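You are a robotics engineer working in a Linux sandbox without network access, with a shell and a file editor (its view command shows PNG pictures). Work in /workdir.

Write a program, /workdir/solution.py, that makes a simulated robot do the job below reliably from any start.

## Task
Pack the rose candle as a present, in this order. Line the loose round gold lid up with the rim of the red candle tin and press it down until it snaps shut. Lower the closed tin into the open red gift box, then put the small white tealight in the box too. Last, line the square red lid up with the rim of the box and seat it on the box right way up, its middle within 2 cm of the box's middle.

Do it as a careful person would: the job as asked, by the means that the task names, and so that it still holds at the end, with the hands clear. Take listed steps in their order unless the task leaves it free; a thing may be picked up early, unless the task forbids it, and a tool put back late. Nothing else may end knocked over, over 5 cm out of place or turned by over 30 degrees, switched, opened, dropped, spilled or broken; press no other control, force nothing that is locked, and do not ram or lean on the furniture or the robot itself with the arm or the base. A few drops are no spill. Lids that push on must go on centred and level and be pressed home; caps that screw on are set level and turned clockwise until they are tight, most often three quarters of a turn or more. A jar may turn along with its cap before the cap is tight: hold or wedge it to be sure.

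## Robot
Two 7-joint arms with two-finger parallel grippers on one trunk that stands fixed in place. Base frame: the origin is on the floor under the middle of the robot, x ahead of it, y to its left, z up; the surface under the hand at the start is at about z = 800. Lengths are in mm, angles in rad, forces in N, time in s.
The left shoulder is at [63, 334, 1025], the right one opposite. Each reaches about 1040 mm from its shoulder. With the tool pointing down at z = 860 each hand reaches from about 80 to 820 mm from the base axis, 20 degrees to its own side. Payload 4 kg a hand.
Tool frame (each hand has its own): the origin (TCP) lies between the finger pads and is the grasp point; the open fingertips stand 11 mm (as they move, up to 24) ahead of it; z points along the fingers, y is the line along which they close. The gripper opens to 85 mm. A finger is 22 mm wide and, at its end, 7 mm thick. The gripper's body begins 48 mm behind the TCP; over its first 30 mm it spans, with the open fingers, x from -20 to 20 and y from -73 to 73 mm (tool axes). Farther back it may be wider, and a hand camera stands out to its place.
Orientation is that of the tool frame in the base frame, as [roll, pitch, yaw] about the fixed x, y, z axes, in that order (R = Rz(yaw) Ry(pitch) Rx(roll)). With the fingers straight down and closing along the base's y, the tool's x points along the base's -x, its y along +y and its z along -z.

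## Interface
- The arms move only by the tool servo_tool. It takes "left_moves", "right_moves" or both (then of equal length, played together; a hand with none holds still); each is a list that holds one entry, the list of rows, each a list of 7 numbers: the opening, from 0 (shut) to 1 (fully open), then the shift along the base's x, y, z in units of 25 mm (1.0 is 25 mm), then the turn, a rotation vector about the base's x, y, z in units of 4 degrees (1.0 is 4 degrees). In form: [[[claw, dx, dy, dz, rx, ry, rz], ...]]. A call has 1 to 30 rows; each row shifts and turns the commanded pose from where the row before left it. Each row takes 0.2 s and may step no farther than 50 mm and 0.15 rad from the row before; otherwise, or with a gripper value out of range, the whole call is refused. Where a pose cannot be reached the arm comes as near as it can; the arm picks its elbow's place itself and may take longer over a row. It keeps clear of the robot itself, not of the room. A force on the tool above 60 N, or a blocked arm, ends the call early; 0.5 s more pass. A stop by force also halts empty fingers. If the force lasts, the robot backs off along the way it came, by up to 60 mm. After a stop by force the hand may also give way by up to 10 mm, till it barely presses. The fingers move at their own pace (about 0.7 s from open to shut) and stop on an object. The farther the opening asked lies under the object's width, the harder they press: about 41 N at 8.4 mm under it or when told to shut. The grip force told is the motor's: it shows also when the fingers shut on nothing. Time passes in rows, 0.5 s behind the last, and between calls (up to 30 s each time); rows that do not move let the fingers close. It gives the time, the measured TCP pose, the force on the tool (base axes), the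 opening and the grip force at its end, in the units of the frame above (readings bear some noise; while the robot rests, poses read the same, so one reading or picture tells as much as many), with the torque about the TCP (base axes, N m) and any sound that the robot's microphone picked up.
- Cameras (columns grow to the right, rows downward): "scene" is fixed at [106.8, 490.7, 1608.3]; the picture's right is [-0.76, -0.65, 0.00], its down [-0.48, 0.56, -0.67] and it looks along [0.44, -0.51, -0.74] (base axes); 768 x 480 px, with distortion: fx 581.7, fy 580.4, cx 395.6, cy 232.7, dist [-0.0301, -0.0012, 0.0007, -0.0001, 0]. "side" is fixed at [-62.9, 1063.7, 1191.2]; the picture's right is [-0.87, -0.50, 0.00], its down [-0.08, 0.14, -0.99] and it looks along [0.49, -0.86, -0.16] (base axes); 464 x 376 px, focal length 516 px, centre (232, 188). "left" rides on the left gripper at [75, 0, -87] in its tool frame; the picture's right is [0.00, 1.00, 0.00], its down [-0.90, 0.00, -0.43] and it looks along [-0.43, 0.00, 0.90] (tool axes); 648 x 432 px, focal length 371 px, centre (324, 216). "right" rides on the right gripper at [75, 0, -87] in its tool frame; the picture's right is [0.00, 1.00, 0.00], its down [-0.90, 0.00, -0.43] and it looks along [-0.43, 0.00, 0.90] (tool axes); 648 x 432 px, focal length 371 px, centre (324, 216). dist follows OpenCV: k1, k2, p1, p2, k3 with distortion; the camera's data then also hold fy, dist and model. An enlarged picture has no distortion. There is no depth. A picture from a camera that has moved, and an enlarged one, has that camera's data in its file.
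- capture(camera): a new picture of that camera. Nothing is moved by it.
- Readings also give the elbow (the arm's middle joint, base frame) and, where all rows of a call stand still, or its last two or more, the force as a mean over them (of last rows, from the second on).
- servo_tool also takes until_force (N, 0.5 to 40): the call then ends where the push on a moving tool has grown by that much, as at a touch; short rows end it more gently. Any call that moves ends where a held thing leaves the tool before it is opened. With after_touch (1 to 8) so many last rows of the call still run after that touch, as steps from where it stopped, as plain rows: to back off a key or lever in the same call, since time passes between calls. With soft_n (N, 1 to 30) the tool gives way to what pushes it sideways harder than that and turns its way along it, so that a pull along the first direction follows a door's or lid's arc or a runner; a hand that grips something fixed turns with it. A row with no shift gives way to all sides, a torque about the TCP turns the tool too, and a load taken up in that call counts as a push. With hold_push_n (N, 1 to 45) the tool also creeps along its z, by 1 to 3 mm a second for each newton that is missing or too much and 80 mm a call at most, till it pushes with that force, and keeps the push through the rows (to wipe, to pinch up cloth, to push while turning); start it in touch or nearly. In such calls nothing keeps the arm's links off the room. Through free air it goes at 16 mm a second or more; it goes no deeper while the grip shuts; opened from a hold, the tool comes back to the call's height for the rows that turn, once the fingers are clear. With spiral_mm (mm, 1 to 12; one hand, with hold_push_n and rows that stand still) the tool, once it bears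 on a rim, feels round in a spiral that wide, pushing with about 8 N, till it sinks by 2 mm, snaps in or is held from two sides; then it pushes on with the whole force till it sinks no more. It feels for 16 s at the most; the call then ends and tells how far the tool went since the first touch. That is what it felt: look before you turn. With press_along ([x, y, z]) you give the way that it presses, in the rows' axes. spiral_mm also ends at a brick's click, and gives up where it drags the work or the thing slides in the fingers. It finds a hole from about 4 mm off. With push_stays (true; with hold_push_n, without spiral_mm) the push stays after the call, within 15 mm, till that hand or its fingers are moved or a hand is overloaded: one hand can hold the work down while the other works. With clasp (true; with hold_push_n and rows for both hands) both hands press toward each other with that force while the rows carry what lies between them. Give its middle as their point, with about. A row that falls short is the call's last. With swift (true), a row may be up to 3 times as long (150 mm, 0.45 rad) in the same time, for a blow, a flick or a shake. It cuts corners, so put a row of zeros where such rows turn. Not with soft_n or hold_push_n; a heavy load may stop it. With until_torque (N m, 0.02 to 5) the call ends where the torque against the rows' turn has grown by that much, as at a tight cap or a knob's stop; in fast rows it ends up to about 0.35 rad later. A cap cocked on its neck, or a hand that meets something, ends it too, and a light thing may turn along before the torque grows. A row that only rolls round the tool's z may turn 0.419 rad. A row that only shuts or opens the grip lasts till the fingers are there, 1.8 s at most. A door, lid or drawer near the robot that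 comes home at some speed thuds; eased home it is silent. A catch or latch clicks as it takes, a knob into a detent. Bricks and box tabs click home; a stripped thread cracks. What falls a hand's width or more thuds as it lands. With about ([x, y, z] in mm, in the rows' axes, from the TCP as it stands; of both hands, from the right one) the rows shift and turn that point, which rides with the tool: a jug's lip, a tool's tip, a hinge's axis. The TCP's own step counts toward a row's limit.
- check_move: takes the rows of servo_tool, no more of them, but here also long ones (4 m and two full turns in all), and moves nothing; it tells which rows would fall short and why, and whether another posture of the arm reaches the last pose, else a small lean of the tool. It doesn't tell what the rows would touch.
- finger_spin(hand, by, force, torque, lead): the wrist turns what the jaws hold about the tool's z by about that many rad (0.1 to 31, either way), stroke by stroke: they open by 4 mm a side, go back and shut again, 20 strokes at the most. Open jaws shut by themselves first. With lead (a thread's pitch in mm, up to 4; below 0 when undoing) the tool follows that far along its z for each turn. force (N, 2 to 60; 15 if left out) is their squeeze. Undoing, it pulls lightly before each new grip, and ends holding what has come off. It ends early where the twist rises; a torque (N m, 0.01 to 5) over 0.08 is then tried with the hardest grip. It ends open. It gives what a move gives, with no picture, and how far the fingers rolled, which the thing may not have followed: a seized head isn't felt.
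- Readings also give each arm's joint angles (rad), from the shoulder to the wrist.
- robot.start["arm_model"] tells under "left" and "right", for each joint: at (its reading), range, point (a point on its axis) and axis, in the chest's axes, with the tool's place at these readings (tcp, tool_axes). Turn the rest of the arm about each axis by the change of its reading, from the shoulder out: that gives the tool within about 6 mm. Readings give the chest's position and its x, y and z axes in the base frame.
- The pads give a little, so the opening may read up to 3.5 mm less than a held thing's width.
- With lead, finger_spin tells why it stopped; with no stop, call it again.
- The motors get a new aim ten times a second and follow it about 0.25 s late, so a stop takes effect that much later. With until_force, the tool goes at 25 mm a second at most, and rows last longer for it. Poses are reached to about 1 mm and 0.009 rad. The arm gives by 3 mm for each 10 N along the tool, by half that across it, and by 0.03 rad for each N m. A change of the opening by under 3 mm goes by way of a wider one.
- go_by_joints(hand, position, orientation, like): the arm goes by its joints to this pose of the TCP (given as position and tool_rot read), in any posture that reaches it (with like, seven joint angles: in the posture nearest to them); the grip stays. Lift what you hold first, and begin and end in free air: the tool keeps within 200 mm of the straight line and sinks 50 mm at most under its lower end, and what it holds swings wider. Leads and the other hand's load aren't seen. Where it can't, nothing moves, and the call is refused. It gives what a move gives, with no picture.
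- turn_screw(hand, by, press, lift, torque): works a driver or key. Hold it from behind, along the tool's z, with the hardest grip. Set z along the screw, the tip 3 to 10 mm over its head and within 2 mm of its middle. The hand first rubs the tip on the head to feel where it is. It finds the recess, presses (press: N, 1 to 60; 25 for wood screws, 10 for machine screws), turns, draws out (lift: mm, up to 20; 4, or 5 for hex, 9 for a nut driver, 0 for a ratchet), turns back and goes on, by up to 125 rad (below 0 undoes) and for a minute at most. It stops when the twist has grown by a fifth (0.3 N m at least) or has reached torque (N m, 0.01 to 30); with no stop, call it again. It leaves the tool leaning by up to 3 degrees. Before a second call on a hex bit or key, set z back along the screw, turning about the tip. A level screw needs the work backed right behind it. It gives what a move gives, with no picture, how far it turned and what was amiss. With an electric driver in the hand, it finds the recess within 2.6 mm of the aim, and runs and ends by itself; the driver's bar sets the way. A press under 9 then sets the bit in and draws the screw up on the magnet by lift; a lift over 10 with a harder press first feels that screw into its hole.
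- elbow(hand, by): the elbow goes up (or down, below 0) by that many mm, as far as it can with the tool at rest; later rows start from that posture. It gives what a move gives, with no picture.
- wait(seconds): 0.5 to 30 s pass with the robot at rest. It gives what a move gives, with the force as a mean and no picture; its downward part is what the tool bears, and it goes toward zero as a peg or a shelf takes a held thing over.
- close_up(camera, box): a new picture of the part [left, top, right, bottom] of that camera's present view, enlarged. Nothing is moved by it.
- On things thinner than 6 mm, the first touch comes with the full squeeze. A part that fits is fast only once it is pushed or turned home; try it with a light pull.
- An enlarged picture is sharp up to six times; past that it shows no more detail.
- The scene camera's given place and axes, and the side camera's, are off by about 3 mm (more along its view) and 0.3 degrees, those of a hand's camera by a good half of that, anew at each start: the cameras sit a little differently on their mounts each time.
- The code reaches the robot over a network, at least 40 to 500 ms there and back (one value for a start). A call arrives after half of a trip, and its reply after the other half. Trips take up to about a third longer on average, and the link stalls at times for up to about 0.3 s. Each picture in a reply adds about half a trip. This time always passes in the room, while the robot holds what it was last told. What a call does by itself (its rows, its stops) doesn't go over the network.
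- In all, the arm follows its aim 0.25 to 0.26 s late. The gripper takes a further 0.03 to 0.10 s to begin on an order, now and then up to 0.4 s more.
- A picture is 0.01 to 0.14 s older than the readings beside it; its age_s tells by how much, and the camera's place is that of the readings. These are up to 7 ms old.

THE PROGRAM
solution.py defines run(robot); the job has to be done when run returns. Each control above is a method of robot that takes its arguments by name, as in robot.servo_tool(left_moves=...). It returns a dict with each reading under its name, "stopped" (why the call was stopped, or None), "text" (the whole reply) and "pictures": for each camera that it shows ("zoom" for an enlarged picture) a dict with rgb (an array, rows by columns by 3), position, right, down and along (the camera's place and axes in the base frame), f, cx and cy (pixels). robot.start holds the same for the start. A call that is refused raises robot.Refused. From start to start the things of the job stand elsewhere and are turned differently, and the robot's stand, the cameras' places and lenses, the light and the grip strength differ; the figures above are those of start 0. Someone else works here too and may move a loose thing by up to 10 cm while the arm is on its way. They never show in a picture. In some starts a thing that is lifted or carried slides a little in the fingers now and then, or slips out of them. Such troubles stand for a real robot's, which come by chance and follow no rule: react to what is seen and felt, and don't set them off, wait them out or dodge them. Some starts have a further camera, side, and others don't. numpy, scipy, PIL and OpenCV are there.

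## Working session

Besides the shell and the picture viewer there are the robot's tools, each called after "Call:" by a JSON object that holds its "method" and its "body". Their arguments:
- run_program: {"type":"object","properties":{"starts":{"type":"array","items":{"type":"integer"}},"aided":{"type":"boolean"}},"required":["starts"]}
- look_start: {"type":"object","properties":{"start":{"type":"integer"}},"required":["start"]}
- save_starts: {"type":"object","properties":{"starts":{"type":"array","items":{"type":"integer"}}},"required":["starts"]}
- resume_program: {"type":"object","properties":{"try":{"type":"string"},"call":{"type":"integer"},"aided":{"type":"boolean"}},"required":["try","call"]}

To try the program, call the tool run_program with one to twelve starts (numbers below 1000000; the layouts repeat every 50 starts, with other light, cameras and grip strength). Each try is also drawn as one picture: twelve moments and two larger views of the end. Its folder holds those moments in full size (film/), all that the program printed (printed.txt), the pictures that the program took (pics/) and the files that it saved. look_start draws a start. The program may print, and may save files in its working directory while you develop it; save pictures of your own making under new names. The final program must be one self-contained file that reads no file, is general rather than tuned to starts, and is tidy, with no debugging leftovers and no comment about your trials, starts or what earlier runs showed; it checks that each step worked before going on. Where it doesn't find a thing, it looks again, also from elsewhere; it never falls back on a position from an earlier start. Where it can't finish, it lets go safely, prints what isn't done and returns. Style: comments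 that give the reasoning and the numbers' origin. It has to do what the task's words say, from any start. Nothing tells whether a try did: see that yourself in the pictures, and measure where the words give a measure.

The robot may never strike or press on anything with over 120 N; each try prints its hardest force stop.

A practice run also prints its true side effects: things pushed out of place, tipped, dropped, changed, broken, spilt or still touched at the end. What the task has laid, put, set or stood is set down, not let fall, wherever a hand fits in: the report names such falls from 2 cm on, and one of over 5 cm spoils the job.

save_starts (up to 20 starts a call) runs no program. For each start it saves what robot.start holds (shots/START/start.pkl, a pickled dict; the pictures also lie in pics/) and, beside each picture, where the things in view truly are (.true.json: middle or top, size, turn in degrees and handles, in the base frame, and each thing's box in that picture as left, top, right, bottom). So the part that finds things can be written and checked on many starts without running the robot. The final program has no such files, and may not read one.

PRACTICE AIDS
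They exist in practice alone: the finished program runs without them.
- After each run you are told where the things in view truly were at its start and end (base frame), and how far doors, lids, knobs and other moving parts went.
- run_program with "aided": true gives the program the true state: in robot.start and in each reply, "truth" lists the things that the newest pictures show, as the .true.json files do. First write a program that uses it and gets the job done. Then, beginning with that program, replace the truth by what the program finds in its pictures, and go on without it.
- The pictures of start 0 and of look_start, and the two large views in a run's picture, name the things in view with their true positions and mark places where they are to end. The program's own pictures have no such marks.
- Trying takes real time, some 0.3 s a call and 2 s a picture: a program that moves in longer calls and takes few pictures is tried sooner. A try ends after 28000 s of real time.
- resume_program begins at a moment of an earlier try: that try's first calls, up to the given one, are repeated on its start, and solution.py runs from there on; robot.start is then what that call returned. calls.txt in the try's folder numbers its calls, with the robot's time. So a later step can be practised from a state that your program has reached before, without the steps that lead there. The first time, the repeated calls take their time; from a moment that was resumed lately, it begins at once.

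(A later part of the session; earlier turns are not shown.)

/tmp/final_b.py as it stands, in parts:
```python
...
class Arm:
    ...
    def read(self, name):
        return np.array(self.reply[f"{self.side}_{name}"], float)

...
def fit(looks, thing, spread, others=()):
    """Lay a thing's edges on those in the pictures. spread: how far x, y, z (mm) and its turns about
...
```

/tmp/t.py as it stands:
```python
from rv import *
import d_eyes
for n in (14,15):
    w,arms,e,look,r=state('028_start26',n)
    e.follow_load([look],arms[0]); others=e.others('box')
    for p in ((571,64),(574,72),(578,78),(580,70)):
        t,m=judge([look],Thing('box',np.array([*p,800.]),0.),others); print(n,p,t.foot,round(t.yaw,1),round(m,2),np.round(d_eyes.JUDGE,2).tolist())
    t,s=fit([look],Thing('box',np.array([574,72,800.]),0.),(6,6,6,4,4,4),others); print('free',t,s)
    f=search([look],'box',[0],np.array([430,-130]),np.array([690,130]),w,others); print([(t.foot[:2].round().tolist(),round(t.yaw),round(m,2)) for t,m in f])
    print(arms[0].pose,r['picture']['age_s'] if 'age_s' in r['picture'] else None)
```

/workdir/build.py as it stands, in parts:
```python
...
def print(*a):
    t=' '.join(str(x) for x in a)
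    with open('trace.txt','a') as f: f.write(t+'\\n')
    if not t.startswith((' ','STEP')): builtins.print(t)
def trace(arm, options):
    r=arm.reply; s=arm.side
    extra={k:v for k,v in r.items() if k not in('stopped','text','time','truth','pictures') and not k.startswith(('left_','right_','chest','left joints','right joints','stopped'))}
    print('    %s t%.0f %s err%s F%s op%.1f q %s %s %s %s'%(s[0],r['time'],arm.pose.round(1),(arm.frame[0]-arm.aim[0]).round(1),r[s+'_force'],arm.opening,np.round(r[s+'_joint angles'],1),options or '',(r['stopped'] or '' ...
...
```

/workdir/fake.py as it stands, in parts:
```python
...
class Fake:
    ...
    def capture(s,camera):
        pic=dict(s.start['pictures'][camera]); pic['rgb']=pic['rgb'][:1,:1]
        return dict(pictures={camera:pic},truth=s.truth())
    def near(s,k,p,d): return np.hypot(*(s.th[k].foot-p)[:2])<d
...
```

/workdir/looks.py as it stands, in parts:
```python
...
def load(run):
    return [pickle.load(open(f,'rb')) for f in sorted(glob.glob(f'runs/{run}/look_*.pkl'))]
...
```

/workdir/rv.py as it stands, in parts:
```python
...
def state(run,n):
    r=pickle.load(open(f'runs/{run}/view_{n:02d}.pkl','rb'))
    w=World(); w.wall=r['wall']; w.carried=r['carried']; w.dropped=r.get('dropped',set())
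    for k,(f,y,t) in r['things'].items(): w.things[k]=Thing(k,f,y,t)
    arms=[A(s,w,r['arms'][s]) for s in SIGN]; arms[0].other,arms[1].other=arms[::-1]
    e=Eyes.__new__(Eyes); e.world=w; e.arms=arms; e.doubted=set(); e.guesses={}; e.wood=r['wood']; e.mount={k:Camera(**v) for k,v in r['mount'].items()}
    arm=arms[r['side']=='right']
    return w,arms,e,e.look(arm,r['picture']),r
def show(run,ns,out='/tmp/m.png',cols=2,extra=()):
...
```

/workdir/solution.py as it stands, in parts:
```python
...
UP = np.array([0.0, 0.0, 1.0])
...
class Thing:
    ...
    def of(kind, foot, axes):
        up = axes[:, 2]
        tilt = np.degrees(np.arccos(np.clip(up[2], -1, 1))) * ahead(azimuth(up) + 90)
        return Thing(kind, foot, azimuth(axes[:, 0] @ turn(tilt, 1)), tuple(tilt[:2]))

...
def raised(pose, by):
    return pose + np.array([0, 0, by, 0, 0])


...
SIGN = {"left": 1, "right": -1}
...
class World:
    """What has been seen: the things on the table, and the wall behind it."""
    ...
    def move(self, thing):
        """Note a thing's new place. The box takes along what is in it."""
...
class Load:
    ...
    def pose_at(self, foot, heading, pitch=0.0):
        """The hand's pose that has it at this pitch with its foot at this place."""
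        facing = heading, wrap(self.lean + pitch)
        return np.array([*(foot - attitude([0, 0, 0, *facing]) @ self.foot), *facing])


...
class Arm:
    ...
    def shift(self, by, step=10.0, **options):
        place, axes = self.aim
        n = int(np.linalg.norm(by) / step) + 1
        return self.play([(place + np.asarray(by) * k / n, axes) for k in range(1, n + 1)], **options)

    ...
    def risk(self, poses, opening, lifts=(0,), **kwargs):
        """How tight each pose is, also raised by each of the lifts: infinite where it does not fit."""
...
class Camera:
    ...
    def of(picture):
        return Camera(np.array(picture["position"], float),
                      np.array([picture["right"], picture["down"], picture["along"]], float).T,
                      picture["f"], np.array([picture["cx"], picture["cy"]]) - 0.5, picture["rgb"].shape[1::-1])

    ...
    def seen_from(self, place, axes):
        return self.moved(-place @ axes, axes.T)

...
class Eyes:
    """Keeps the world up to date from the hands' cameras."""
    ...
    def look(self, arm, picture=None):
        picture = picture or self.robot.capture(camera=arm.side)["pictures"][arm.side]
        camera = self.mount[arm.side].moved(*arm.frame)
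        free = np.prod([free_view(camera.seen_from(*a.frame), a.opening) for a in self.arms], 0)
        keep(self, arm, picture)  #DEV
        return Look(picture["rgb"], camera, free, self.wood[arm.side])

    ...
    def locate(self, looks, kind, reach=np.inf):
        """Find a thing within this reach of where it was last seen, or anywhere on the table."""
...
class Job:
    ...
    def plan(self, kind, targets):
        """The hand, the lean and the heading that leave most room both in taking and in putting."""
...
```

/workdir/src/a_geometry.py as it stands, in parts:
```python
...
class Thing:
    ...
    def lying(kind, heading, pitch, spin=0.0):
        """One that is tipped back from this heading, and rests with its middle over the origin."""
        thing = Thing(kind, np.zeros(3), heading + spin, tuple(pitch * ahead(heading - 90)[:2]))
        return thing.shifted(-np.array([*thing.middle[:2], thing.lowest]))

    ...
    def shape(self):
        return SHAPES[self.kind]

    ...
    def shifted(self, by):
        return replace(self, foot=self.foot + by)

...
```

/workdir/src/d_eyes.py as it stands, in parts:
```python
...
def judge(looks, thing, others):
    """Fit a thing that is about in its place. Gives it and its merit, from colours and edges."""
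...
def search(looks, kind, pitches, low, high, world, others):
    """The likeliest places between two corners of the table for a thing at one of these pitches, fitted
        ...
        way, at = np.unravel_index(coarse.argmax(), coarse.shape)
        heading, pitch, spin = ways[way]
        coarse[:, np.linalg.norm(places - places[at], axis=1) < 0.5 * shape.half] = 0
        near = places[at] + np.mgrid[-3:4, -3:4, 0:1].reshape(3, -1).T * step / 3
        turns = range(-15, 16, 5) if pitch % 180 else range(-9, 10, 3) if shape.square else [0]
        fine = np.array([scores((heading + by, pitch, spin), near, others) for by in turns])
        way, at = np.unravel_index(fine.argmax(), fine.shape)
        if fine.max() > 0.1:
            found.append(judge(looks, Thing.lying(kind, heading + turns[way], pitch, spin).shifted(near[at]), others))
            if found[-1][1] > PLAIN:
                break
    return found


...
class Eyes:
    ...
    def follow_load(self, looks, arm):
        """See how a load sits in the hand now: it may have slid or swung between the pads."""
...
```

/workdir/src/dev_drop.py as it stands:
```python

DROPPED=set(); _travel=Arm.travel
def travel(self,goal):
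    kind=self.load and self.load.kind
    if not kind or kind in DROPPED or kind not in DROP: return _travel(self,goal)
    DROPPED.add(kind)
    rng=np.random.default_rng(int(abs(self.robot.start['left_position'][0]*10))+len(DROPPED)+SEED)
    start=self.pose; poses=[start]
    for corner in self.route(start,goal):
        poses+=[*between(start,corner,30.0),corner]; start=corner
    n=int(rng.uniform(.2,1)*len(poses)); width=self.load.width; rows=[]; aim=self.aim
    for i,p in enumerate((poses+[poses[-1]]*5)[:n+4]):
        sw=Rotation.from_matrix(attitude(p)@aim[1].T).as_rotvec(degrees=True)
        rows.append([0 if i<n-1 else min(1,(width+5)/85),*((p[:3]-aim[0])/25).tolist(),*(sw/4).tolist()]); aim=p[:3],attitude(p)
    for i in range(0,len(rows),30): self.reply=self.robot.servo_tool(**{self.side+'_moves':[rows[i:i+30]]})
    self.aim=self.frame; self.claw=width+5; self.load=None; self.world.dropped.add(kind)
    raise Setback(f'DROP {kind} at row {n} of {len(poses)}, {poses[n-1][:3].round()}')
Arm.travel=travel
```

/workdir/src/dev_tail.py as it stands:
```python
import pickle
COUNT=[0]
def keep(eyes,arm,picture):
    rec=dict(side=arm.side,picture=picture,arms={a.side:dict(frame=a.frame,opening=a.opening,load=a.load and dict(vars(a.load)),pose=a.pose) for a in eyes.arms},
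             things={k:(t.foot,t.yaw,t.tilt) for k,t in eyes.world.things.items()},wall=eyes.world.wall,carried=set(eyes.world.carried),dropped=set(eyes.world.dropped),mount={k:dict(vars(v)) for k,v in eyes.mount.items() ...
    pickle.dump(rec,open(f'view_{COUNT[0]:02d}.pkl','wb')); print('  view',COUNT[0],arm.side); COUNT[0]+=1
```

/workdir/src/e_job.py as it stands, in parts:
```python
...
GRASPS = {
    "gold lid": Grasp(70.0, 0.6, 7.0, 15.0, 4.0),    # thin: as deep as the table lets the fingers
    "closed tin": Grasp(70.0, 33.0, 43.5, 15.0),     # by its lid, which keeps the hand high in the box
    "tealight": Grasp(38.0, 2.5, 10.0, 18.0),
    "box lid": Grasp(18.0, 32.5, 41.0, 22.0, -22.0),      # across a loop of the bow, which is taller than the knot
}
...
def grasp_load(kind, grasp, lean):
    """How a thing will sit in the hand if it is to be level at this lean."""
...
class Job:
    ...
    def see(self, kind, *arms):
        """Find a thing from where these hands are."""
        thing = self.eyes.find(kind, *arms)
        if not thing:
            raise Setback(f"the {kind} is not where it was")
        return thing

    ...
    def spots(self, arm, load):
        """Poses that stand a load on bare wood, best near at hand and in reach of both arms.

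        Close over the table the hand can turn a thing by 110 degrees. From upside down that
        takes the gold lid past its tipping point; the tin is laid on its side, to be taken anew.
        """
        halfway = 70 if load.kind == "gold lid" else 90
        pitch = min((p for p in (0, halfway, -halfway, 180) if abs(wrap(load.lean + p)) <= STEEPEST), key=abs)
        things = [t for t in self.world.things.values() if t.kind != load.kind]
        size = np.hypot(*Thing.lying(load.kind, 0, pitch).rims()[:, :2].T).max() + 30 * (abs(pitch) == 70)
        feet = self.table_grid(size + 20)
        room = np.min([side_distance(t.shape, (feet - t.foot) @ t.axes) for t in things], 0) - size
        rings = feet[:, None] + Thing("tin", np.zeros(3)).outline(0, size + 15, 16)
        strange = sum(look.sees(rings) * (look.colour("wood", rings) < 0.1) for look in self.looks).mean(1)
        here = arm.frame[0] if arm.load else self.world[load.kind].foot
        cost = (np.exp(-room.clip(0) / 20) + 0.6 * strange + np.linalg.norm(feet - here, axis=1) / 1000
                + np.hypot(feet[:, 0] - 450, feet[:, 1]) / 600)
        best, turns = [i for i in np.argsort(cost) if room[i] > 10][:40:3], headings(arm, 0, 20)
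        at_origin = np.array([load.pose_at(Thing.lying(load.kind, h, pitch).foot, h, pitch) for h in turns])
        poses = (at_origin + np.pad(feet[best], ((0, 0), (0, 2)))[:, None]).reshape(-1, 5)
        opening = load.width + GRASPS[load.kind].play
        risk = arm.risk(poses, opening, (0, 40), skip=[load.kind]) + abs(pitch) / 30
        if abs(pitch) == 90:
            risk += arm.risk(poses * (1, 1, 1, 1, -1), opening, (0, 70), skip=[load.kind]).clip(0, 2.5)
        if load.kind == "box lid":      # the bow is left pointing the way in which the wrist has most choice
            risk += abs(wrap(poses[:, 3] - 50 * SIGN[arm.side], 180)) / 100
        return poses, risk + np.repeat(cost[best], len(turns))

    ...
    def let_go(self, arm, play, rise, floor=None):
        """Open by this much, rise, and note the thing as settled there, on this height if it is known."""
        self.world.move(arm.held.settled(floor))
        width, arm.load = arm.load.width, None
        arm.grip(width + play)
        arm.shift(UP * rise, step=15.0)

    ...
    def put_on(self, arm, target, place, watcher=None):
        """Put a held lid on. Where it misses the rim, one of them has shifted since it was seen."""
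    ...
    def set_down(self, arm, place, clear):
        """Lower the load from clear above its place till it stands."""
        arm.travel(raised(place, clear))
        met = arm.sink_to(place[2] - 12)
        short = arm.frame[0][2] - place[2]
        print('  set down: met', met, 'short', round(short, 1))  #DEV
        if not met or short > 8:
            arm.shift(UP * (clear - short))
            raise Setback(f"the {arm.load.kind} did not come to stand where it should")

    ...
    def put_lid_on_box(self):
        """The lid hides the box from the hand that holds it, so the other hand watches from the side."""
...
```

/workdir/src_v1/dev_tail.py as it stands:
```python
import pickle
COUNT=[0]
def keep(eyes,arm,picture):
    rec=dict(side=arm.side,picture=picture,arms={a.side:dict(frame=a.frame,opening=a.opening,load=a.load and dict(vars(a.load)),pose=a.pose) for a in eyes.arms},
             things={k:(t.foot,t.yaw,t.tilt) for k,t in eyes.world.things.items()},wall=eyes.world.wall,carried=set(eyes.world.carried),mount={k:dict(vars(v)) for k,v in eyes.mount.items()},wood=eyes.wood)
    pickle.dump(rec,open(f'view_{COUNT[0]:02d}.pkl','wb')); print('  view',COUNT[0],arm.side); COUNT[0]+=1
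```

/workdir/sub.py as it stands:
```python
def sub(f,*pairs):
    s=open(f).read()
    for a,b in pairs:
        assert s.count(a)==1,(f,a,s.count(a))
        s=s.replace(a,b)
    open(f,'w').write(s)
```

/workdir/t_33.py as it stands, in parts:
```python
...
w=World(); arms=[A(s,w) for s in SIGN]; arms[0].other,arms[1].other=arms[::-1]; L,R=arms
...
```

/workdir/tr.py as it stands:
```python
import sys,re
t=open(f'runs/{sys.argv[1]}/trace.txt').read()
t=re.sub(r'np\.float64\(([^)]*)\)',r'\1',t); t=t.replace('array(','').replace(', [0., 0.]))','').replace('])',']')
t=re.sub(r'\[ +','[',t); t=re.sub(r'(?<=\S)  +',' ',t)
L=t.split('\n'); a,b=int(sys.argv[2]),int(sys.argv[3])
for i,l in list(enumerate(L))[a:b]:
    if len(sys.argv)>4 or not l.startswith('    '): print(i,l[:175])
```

```bash
cd /workdir && cp /tmp/t.py t_box.py && OMP_NUM_THREADS=1 python3 t_box.py | sed 's/np.float64(\([^)]*\))/\1/g; s/array//g'
```

```text
  in hand closed tin foot change [ 0.3 -0.1 -0.6] lean -0.6 twist 0.0 tilt [ 0.4 -0.5] sharp 0.53 suits 0.76
14 (571, 64) [574.7  68.  800. ] 1.0 0.75 [0.62, 0.47, 0.41]
14 (574, 72) [574.6  68.2 800. ] 1.0 0.75 [0.62, 0.47, 0.4]
14 (578, 78) [574.7  68.1 800. ] 0.9 0.75 [0.62, 0.47, 0.4]
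14 (580, 70) [574.7  68.3 800. ] 1.1 0.75 [0.62, 0.47, 0.4]
free Thing(kind='box', foot=([574.6,  68.2, 799.4]), yaw=0.9946609236441044, tilt=(-0.4167770955379776, 0.148041654552496)) 0.47123215916224814
[([575.0, 68.0], 91, 0.75), ([600.0, 44.0], 44, 0.12), ([575.0, 68.0], 1, 0.7), ([505.0, 68.0], -1, 0.24), ([538.0, 82.0], 50, 0.0), ([685.0, 102.0], 34, 0.0), ([565.0, 109.0], 62, 0.0), ([482.0, 107.0], 79, 0.0), ([590.0, 21.0], 15, 0.08), ([690.0, 70.0], 18, 0.0), ([483.0, 63.0], 5, 0.11), ([537.0, 125.0], -11, 0.01), ([479.0, 70.0], -3, 0.07), ([545.0, 15.0], 10, 0.0), ([644.0, 97.0], 5, 0.0), ([614.0, 30.0], 40, 0.0), ([499.0, 43.0], 33, 0.0), ([570.0, -18.0], 68, 0.0), ([698.0, 10.0], 4, 0.0), ([501.0, -1.0], 24, 0.0)]
[559.9   0.  959.7  45.2  17. ] 0.05
  in hand closed tin foot change [-0.4  0.2  0.3] lean -0.8 twist 0.0 tilt [ 0.6 -0.6] sharp 0.54 suits 0.79
15 (571, 64) [575.   68.3 800. ] 1.1 0.74 [0.51, 0.45, 0.6]
15 (574, 72) [575.   68.5 800. ] 1.1 0.73 [0.51, 0.44, 0.6]
15 (578, 78) [575.   68.5 800. ] 1.2 0.73 [0.51, 0.44, 0.6]
15 (580, 70) [575.1  68.6 800. ] 1.2 0.73 [0.51, 0.44, 0.61]
free Thing(kind='box', foot=([575.5,  68.6, 799.3]), yaw=1.2418504904590744, tilt=(0.11151787559881261, -0.3192726826680187)) 0.4436324449107421
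[([576.0, 37.0], 1, 0.31), ([586.0, 69.0], 2, 0.44), ([577.0, 16.0], 91, 0.31), ([594.0, 47.0], 43, 0.07), ([558.0, 92.0], 51, 0.03), ([597.0, 21.0], 19, 0.02), ([638.0, 82.0], 18, 0.02), ([540.0, -3.0], 44, 0.1), ([638.0, 54.0], 80, 0.0), ([639.0, 9.0], 33, 0.0), ([577.0, -8.0], 2, 0.23), ([688.0, 50.0], -3, 0.0), ([565.0, 119.0], 19, 0.0), ([561.0, -30.0], 68, 0.01), ([499.0, -5.0], 62, 0.0), ([519.0, 66.0], 3, 0.12), ([681.0, -44.0], -6, 0.0), ([536.0, 100.0], 51, 0.02), ([643.0, -29.0], 64, 0.0), ([689.0, 10.0], -9, 0.0)]
[ 473.3   23.6 1100.7   45.2   17. ] 0.05
```

```bash
cd /workdir && grep -n "locate box (" runs/028_start26/trace.txt | sed 's/np.float64(\([^)]*\))/\1/g; s/array//g' | cut -c1-150 | tail -9; cat > t_moved.py <<'EOF'
"""how often is a target found again by search alone, from the views taken with a load"""
from rv import *
import glob,d_eyes,re
d_eyes.print=lambda *a:0
def one(d):
    run=d[5:]; out=[]; L=open(d+'/trace.txt').read().split('\n'); rng=np.random.default_rng(1)
    for i,l in enumerate(L):
        if l.startswith('  in hand'):
            ns=[int(x.split()[1]) for x in L[i-2:i] if x.startswith('  view')]
            st=[state(run,n) for n in ns]; w,arms,e,_,_=st[-1]; arm=[a for a in arms if a.load][0]; looks=[s[3] for s in st]
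            kind='tin' if arm.load.kind=='gold lid' else 'box'
            try: e.follow_load(looks,arm)
            except Setback: continue
            others=e.others(kind); m=re.search(r'array\(\[(.*?)\]\), (?:np.float64\()?(-?[\d.]+)',L[i+1]); 
            true,m0=judge(looks,Thing(kind,np.array([float(x) for x in m.group(1).split(',')]),float(m.group(2))),others)
            if m0<.5: continue
            for k in range(2):
                c=true.foot[:2]+rng.uniform(-70,70,2)
                f=search(looks,kind,[0],c-130,c+130,w,others); t,m=max(f,key=lambda x:x[1])
                out.append((run,ns[-1],arm.load.kind,round(m0,2),round(m,2),round(np.linalg.norm(t.foot-true.foot),1)))
    return out
if __name__=='__main__':
    from multiprocessing import Pool
    R=sum(Pool(2).map(one,sum([sorted(glob.glob(f'runs/{p}_start*')) for p in sys.argv[1:]],[])),[])
    bad=[r for r in R if r[5]>3 or r[4]<(.38 if r[2]=='gold lid' else .56)]
    print(len(R),len(bad))
    for r in bad: print(*r)
EOF
time OMP_NUM_THREADS=1 python3 t_moved.py 028 025
```

```text
48:  locate box (([559. ,   0.4, 800. ]), 0.2, ([0., 0.])) merit 0.95 old ('0.95', ([0.75, 0.43, 5.59])) moved 0.0 
116:  locate box (([574.1,  93.9, 800. ]), -1.1, ([0., 0.])) merit 0.31 old ('0.09', ([0.18, 0.18, 0.55])) moved 94.7 NOT SURE
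120:  locate box (([586. ,  68.9, 800. ]), 2.2, ([0., 0.])) merit 0.44 old ('0.00', ([0.12, 0.09, 1.03])) moved 73.7 NOT SURE
145:  locate box (([571.1,  63.6, 800. ]), 1.0, ([0., 0.])) merit 1.20 old ('0.16', ([0.27, 0.2 , 4.82])) moved 64.3 
172:  locate box (([571.4,  63. , 800. ]), 1.0, ([0., 0.])) merit 0.78 old ('0.78', ([0.58, 0.49, 0.42])) moved 0.7 
185:  locate box (([571.1,  63.6, 800. ]), 1.0, ([-0.,  0.])) merit 0.97 old ('0.97', ([0.56, 0.52, 0.83])) moved 0.7 
206:  locate box (([571.7,  63.5, 800. ]), 1.3, ([-0.,  0.])) merit 0.90 old ('0.90', ([0.55, 0.55, 0.67])) moved 0.7 
218:  locate box (([571.6,  63.4, 800. ]), 1.1, ([-0.,  0.])) merit 0.98 old ('0.98', ([0.61, 0.53, 0.74])) moved 0.2 
240:  locate box (([570.9,  63. , 800. ]), 0.8, ([0., 0.])) merit 0.94 old ('0.94', ([0.52, 0.51, 1.06])) moved 0.8 
106 12
028_start26 22 closed tin 0.78 0.39 32.7
028_start26 27 tealight 0.9 0.47 52.6
025_start112 23 box lid 0.76 0.49 1.2
025_start112 25 box lid 0.72 0.28 152.7
025_start114 22 closed tin 0.78 0.34 37.3
025_start114 27 tealight 0.86 0.35 73.5
025_start114 33 box lid 0.69 0.23 15.1
025_start114 33 box lid 0.69 0.49 113.2
025_start116 23 box lid 0.71 0.34 26.6
025_start118 23 box lid 0.72 0.43 105.9
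025_start119 23 box lid 0.73 0.39 6.0
025_start119 23 box lid 0.73 0.33 13.7
real	3m16.933s
user	6m9.627s
sys	0m0.802s
```

```bash
cd /workdir && cp src/d_eyes.py /tmp/d_eyes_keep.py && python3 - <<'EOF'
from sub import sub
sub('src/d_eyes.py',
('''            found.append(judge(looks, Thing.lying(kind, heading + turns[way], pitch, spin).shifted(near[at]), others))
''','''            thing = Thing.lying(kind, heading + turns[way], pitch, spin).shifted(near[at])
            if shape.square:      # colours place a large plain thing only roughly, most of all when it is half hidden
                thing = fit(looks, thing, (8, 8, 0, 0, 0, 5), others)[0]
            found.append(judge(looks, thing, others))
'''))
EOF
time OMP_NUM_THREADS=1 python3 t_moved.py 028 025
```

```text
106 5
025_start114 27 tealight 0.86 0.42 41.7
025_start114 33 box lid 0.69 0.38 167.4
025_start114 33 box lid 0.69 0.34 26.8
025_start118 23 box lid 0.72 0.45 107.5
025_start119 23 box lid 0.73 0.38 6.2
real	3m17.379s
user	6m7.758s
sys	0m0.812s
```

```bash
cd /workdir && diff /tmp/d_eyes_keep.py src/d_eyes.py; ls runs | tail -4; md5sum solution.py /tmp/final_*.py; grep -c "DEV" solution.py
```

```text
109c109,112
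<             found.append(judge(looks, Thing.lying(kind, heading + turns[way], pitch, spin).shifted(near[at]), others))
---
>             thing = Thing.lying(kind, heading + turns[way], pitch, spin).shifted(near[at])
>             if shape.square:      # colours place a large plain thing only roughly, most of all when it is half hidden
>                 thing = fit(looks, thing, (8, 8, 0, 0, 0, 5), others)[0]
>             found.append(judge(looks, thing, others))
027_start39
028_start26
028_start33
028_start8
0dee53230b4f98efb68e912c5471a4c0  solution.py
a567189393deae6c3c79b197f7fba0e0  /tmp/final_a.py
94819280ccd3732aee09be724fb73e30  /tmp/final_b.py
23
```

```bash
cd /workdir && python3 - <<'EOF'
from sub import sub
sub('src/e_job.py',
('''                + np.hypot(feet[:, 0] - 450, feet[:, 1]) / 600)
''','''                + np.hypot(feet[:, 0] - 450, feet[:, 1]) / 600)
        # What was not found in its place may stand 100 mm from it, and the hand's camera juts out as far again.
        for lost in (thing for thing in things if thing.kind in self.eyes.doubted):
            cost += np.linalg.norm(feet - lost.foot, axis=1) < lost.shape.half + 230
'''),
('''        if not met or short > 8:
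''','''        if not met or short > 15:      # up to that, it has slid down between the pads
'''))
EOF
OMP_NUM_THREADS=1 python3 - <<'EOF'
from t_33 import *
np.set_printoptions(precision=3)
print({k:v for k,v in e.wood.items()})
EOF
python3 build.py && cat >> solution.py <<'EOF'


def run(robot):
    j = Job.__new__(Job); j.robot = robot; w = j.world = World(); w.wall = 802.
    j.arms = [Arm(robot, s, w) for s in SIGN]; L, R = j.arms; L.other, R.other = R, L
    e = j.eyes = Eyes.__new__(Eyes); e.robot, e.world, e.arms, e.doubted, e.guesses = robot, w, j.arms, set(), {}
    e.mount, e.wood = {}, {'left': np.array([.78, .80]), 'right': np.array([.62, .78])}
    for a, err in zip(j.arms, ([0.5, -1.1, 1.5], [0.2, -1.2, -1.1])):
        c = Camera.of(robot.capture(camera=a.side)['pictures'][a.side]).seen_from(*a.frame)
        e.mount[a.side] = replace(c, place=c.place - err)
    j.looks, j.grip_in_use, j.failed_grips = [], None, []
    for t in (Thing('box', np.array([499, 27, 800.]), 117), Thing('white tin', np.array([510, 180, 800.])), Thing('green tin', np.array([550, 380, 800.])),
              Thing('closed tin', np.array([500, 30, 803.])), Thing('tealight', np.array([499, 30, 852.]))):
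        w.move(t)
    w.stretch.append(-214); w.snapped = True; w.packed = {'closed tin', 'tealight'}; w.carried = {'gold lid', 'closed tin', 'tealight', 'box lid'}
    R.claw = 0.; R.load = replace(grasp_load('box lid', GRASPS['box lid'], 0), width=R.opening)
    j.looks = [e.look(L)]
    try:
        j.put_on(R, 'box', raised(R.pose, -58.5), L)
        j.let_go(R, 22, 50); w.packed.add('box lid'); j.see('box lid', L, R); j.put_lid_on_box()
    except Setback as s:
        print('Setback', s)
    j.run()
EOF
```

```text
  calib left [ 0.5 -1.1  1.5] [0.8 0.8] 0.22
  calib right [ 0.2 -1.2 -1.1] [0.6 0.8] 0.12
  wall 802.0 87.4
{'left': array([0.763, 0.804], dtype=float32), 'right': array([0.651, 0.753], dtype=float32)}
```

Call:
{"method": "resume_program", "body": {"try": "027_start33", "call": 138}}

```text
start 33: the program ran to its end; ended at 536 s after 58 calls; force stops 0; side effects: none; picture: runs/029_start33/film.png
truly, at the start (base frame, mm): rose tin candle middle [652.0, 119.0, 823.0], turned 103.0 degrees; gift box middle [470.0, -12.0, 848.0], turned 120.0 degrees; tealight middle [413.0, 164.0, 808.0], turned -15.0 degrees; box lid middle [577.0, -214.0, 826.0], turned -171.0 degrees; tin lid middle [440.0, 280.0, 805.0], turned -90.0 degrees; vanilla tin candle middle [510.0, 180.0, 823.0], turned -90.0 degrees; tin lid middle [550.0, 380.0, 844.0], turned -90.0 degrees; sage tin candle middle [550.0, 380.0, 823.0], turned -90.0 degrees; glass storage jar middle [678.0, 80.0, 1442.0], turned -90.0 degrees
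truly, at the end (base frame, mm): rose tin candle middle [476.0, -9.0, 827.0], turned 143.0 degrees; gift box middle [474.0, -16.0, 848.0], turned 120.0 degrees; tealight middle [476.0, -11.0, 862.0], turned -5.0 degrees; box lid middle [475.0, -17.0, 897.0], turned -150.0 degrees; taper candle middle [469.0, 540.0, 809.0], turned 5.0 degrees; taper candle middle [529.0, 540.0, 809.0], turned 5.0 degrees; tin lid middle [550.0, 380.0, 844.0], turned -90.0 degrees; sage tin candle middle [550.0, 380.0, 823.0], turned -90.0 degrees
truly, parts that move: top sideboard drawer slides from 0 (shut) to 308 (open) mm: 0 at the start, 0 to 0 on the way, 0 at the end; middle sideboard drawer slides from 0 (shut) to 308 (open) mm: 0 at the start, 0 to 0 on the way, 0 at the end; right sideboard door turns from 0 (shut) to 108 (open) degrees: 0 at the start, 0 to 0 on the way, 0 at the end
Setback the box lid does not sit in the hand as it was taken
The present is packed.
```

```bash
cd /workdir && python3 tr.py 029_start33 0 200 | head -50; python3 - <<'EOF'
from rv import *
show('029_start33',[0,1,2])
EOF
```

```text
0   view 0 left
2   view 1 left
3   view 2 right
4   in hand box lid foot change [37.1 3.1 14.2] lean 41.0 twist 2.0 tilt [21.3 -35.2] sharp 0.15 suits 0.08
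5 Setback the box lid does not sit in the hand as it was taken
9   set aside box lid [557. -228. 857. -220. 0.] short -3.5
16   view 3 left
17   wall 802.0 61.2
19   view 4 left
20   wall 802.0 136.0
24   view 5 right
25   wall 800.0 193.6
27   view 6 right
28   wall 800.0 246.2
30   UNWOUND right [0.311 -0.096 0.927 1.679 0.073 1.525 2.443] [-0.511 -0.04 0.182 1.662 0.003 1.522 2.531] None
31   locate box ([470. , -12.1, 800. ], 30.5 merit 1.05 old ('0.05', [0.36, 0.13, 3.99]) moved 48.7 
32   locate box lid ([578.1, -144.1, 800. ], 28.8 merit 1.16 old ('0.00', [0.22, 0.1 , 4.28]) moved 79.5 
33   locate white tin ([510.9, 179.7, 800. ], 0.0 merit 0.71 old ('0.71', [0.68, 0.36, 4.35]) moved 0.9 
34   locate green tin ([551.7, 381.3, 800. ], 0.0 merit 0.74 old ('0.73', [0.63, 0.38, 3.61]) moved 2.1 
35 STEP put_lid_on_box
36   plan box lid right 0.12 [558. -159. 858. -143. -10.] [450. -28. 929. -142. -10.]
39   view 7 right
40   locate box lid ([579.6, -143.8, 800. ], 28.6 merit 0.95 old ('0.95', [0.53, 0.51, 0.8 ]) moved 1.6 
43   view 8 right
44   locate box lid ([579. , -143.4, 800. ], 28.6 merit 1.13 old ('1.13', [0.76, 0.57, 0.79]) moved 0.8 
53   view 9 left
54   view 10 right
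55   in hand box lid foot change [0.4 -0.8 -1.2] lean 0.1 twist -0.0 tilt [0.7 0.4] sharp 0.48 suits 0.59
56   locate box ([470.2, -13.8, 800. ], 30.1 merit 1.06 old ('1.06', [0.66, 0.49, 1.23]) moved 1.8 
61   hook: met True low side under rim 8.9 of 10.2
66   hook: sunk 25.0 moved [5.8 -2. -25. ]
69   view 11 left
70   view 12 right
71   locate box lid ([475.4, -15.6, 872.5], -149.7, [1., 0.]) merit 1.04 old ('1.04', [0.64, 0.51, 2.14]) moved 0.9 
72   SEATED [5.2 -1.7 2. ] [0.5 0. ]
77 The present is packed.
78 
```

View /tmp/m.png

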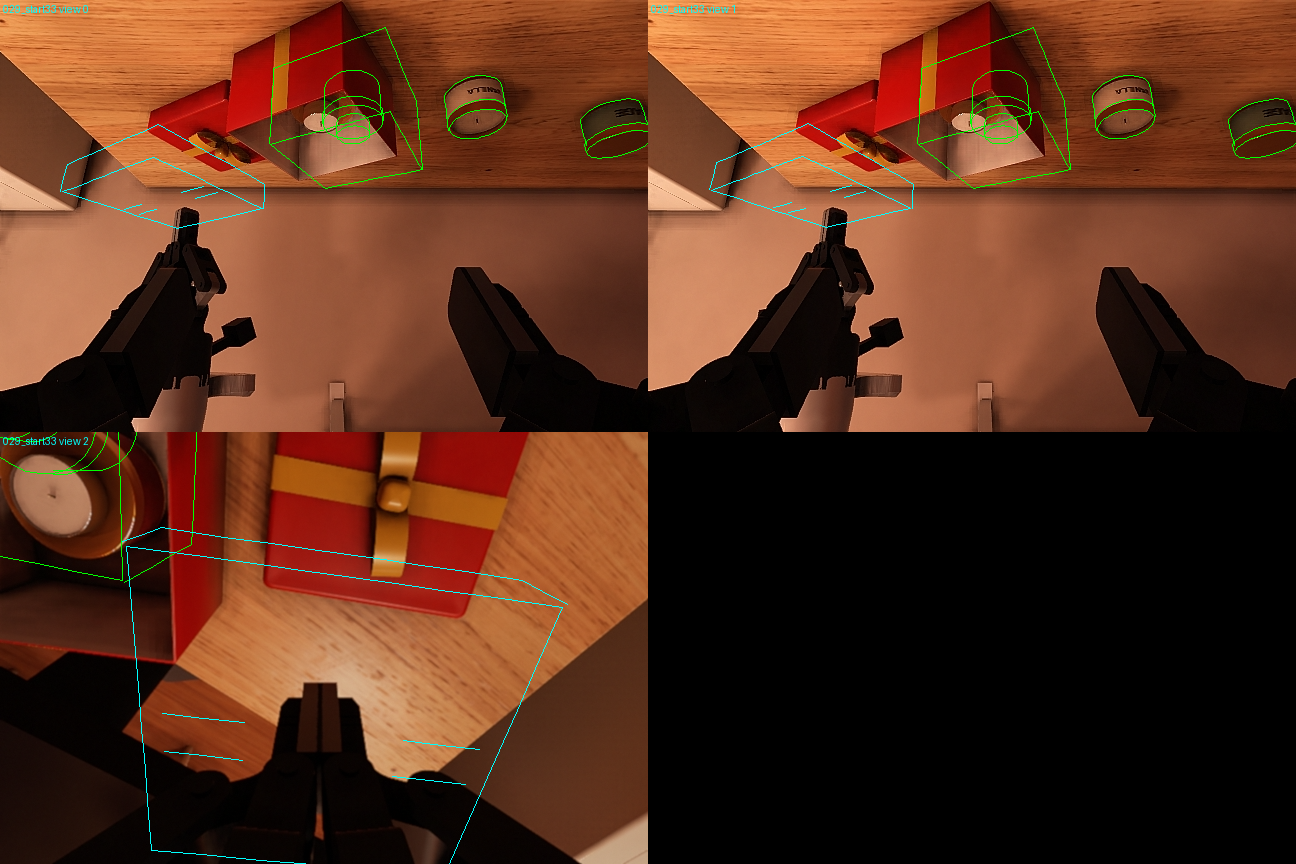

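```bash
cd /workdir && OMP_NUM_THREADS=1 python3 - <<'EOF' 2>&1 | sed 's/np.float64(\([^)]*\))/\1/g; s/array//g' | cut -c1-200
from t_33 import *
d_eyes.DEBUG=0
looks=[e.look(L,pl),e.look(R,pr)]
e.follow_load(looks,R)
print('at 374 s'); e.locate(looks,'box',130)
R.load=None
print('in the survey at 300 s'); w.things['box']=Thing('box',np.array([499,27,800.]),117); e.locate(j.looks,'box',130)
EOF
cat > src/dev_swing.py <<'EOF'

DONE=[]; _take=Job.take
def take(self,kind,targets):
    if kind=='box lid' and not DONE:
        DONE.append(1)
        arm,load,pick,place=self.plan(kind,targets)
        for sw in (32,26,20):
            swung=grasp_load(kind,GRASPS[kind],load.lean+sw*np.copysign(1,load.lean))
            pose=swung.pose_at(self.world[kind].foot,pick[3])
            if np.isfinite(arm.risk(pose[None],40,(0,25,70),skip=[kind]))[0]:
                print('INJECT SWING',sw,'on lean',load.lean)
                self.plan=lambda *a:(arm,swung,pose,place)
                try: _take(self,kind,targets)
                finally: del self.plan
                arm.shift(UP*50); arm.load=replace(load,width=arm.load.width)
                return arm,place
    return _take(self,kind,targets)
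Job.take=take
EOF
python3 build.py && cat src/dev_swing.py >> solution.py
```

```text
  calib left [ 0.5 -1.1  1.5] [0.8 0.8] 0.22
  calib right [ 0.2 -1.2 -1.1] [0.6 0.8] 0.12
  wall 802.0 87.4
  in hand box lid foot change [28.1 -2.  12.2] lean 34.5 twist -1.6 tilt [ 23.8 -24.8] sharp 0.49 suits 0.73
at 374 s
  locate box (([497.2,  25.9, 800. ]), 116.0, ([0., 0.])) merit 0.83 old ('0.83', ([0.6, 0.4, 1.2])) moved 2.1 
in the survey at 300 s
  locate box (([470. , -12.3, 800. ]), 30.5, ([0., 0.])) merit 1.08 old ('0.04', ([0.3, 0.1, 4. ])) moved 48.8 
```

Call:
{"method": "run_program", "body": {"starts": [133,120,121,125]}}

```text
start 133: the program ran to its end; ended at 275 s after 122 calls; force stops 0; side effects: none; picture: runs/030_start133/film.png
truly, at the start (base frame, mm): rose tin candle middle [652.0, 119.0, 823.0], turned 103.0 degrees; gift box middle [470.0, -12.0, 848.0], turned 120.0 degrees; tealight middle [413.0, 164.0, 808.0], turned -15.0 degrees; box lid middle [577.0, -214.0, 826.0], turned -171.0 degrees; tin lid middle [440.0, 280.0, 805.0], turned -90.0 degrees; vanilla tin candle middle [510.0, 180.0, 823.0], turned -90.0 degrees; tin lid middle [550.0, 380.0, 844.0], turned -90.0 degrees; sage tin candle middle [550.0, 380.0, 823.0], turned -90.0 degrees
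truly, at the end (base frame, mm): rose tin candle middle [477.0, -5.0, 827.0], turned 143.0 degrees; gift box middle [475.0, -13.0, 848.0], turned 120.0 degrees; tealight middle [477.0, -4.0, 862.0], turned -5.0 degrees; box lid middle [475.0, -13.0, 897.0], turned -150.0 degrees; taper candle middle [469.0, 540.0, 809.0], turned 5.0 degrees; taper candle middle [529.0, 540.0, 809.0], turned 5.0 degrees; tin lid middle [550.0, 380.0, 844.0], turned -90.0 degrees; sage tin candle middle [550.0, 380.0, 823.0], turned -90.0 degrees
truly, parts that move: top sideboard drawer slides from 0 (shut) to 308 (open) mm: 0 at the start, 0 to 0 on the way, 0 at the end
The present is packed.

start 120: the program ran to its end; ended at 282 s after 127 calls; force stops 0; side effects: none; picture: runs/030_start120/film.png
truly, at the start (base frame, mm): rose tin candle middle [704.0, 307.0, 823.0], turned -75.0 degrees; gift box middle [647.0, 19.0, 848.0], turned -86.0 degrees; tealight middle [452.0, 35.0, 808.0], turned -102.0 degrees; box lid middle [623.0, -204.0, 826.0], turned 30.0 degrees; taper candle middle [519.0, 590.0, 809.0], turned 5.0 degrees
truly, at the end (base frame, mm): rose tin candle middle [666.0, 10.0, 827.0], turned -72.0 degrees; gift box middle [653.0, 20.0, 848.0], turned -83.0 degrees; tealight middle [667.0, 9.0, 862.0], turned -40.0 degrees; box lid middle [654.0, 20.0, 897.0], turned 97.0 degrees; taper candle middle [519.0, 590.0, 809.0], turned 5.0 degrees; tin lid middle [600.0, 430.0, 844.0], turned -90.0 degrees; taper candle middle [579.0, 590.0, 809.0], turned 5.0 degrees; sage tin candle middle [600.0, 430.0, 823.0], turned -90.0 degrees
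truly, parts that move: right sideboard door turns from 0 (shut) to 108 (open) degrees: 0 at the start, 0 to 0 on the way, 0 at the end
INJECT SWING 26 on lean -17
The present is packed.

start 121: the program ran to its end; ended at 298 s after 129 calls; force stops 0; side effects: none; picture: runs/030_start121/film.png
truly, at the start (base frame, mm): rose tin candle middle [690.0, 24.0, 823.0], turned 121.0 degrees; gift box middle [551.0, -3.0, 848.0], turned 93.0 degrees; tealight middle [470.0, -155.0, 808.0], turned 89.0 degrees; box lid middle [519.0, -287.0, 826.0], turned 48.0 degrees; tin lid middle [490.0, 230.0, 805.0], turned -90.0 degrees; vanilla tin candle middle [560.0, 130.0, 823.0], turned -90.0 degrees; tin lid middle [600.0, 330.0, 844.0], turned -90.0 degrees; sage tin candle middle [600.0, 330.0, 823.0], turned -90.0 degrees; taper candle middle [519.0, 490.0, 809.0], turned 5.0 degrees
truly, at the end (base frame, mm): rose tin candle middle [563.0, 7.0, 827.0], turned 122.0 degrees; gift box middle [556.0, 11.0, 848.0], turned 103.0 degrees; tealight middle [564.0, 7.0, 862.0], turned 98.0 degrees; box lid middle [557.0, 11.0, 897.0], turned 103.0 degrees; taper candle middle [519.0, 490.0, 809.0], turned 5.0 degrees; taper candle middle [579.0, 490.0, 809.0], turned 5.0 degrees
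truly, parts that move: top sideboard drawer slides from 0 (shut) to 308 (open) mm: 0 at the start, 0 to 0 on the way, 0 at the end; middle sideboard drawer slides from 0 (shut) to 308 (open) mm: 0 at the start, 0 to 0 on the way, 0 at the end; right sideboard door turns from 0 (shut) to 108 (open) degrees: 0 at the start, 0 to 0 on the way, 0 at the end
INJECT SWING 32 on lean -10
The present is packed.

start 125: the program ran to its end; ended at 258 s after 127 calls; force stops 0; side effects: none; picture: runs/030_start125/film.png
truly, at the start (base frame, mm): rose tin candle middle [448.0, 382.0, 823.0], turned 114.0 degrees; gift box middle [531.0, -20.0, 848.0], turned -123.0 degrees; tealight middle [414.0, 120.0, 808.0], turned -104.0 degrees; box lid middle [590.0, -277.0, 826.0], turned 4.0 degrees; tin lid middle [550.0, 380.0, 844.0], turned -90.0 degrees; tin lid middle [440.0, 280.0, 805.0], turned -90.0 degrees; sage tin candle middle [550.0, 380.0, 823.0], turned -90.0 degrees; vanilla tin candle middle [510.0, 180.0, 823.0], turned -90.0 degrees; taper candle middle [469.0, 540.0, 809.0], turned 5.0 degrees; taper candle middle [529.0, 540.0, 809.0], turned 5.0 degrees
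truly, at the end (base frame, mm): rose tin candle middle [546.0, -17.0, 827.0], turned 4.0 degrees; gift box middle [537.0, -19.0, 848.0], turned -123.0 degrees; tealight middle [547.0, -16.0, 862.0], turned -105.0 degrees; box lid middle [537.0, -19.0, 897.0], turned -33.0 degrees; taper candle middle [469.0, 540.0, 809.0], turned 5.0 degrees; taper candle middle [529.0, 540.0, 809.0], turned 5.0 degrees; tin lid middle [550.0, 380.0, 844.0], turned -90.0 degrees; sage tin candle middle [550.0, 380.0, 823.0], turned -90.0 degrees
truly, parts that move: top sideboard drawer slides from 0 (shut) to 308 (open) mm: 0 at the start, 0 to 0 on the way, 0 at the end
The present is packed.
```

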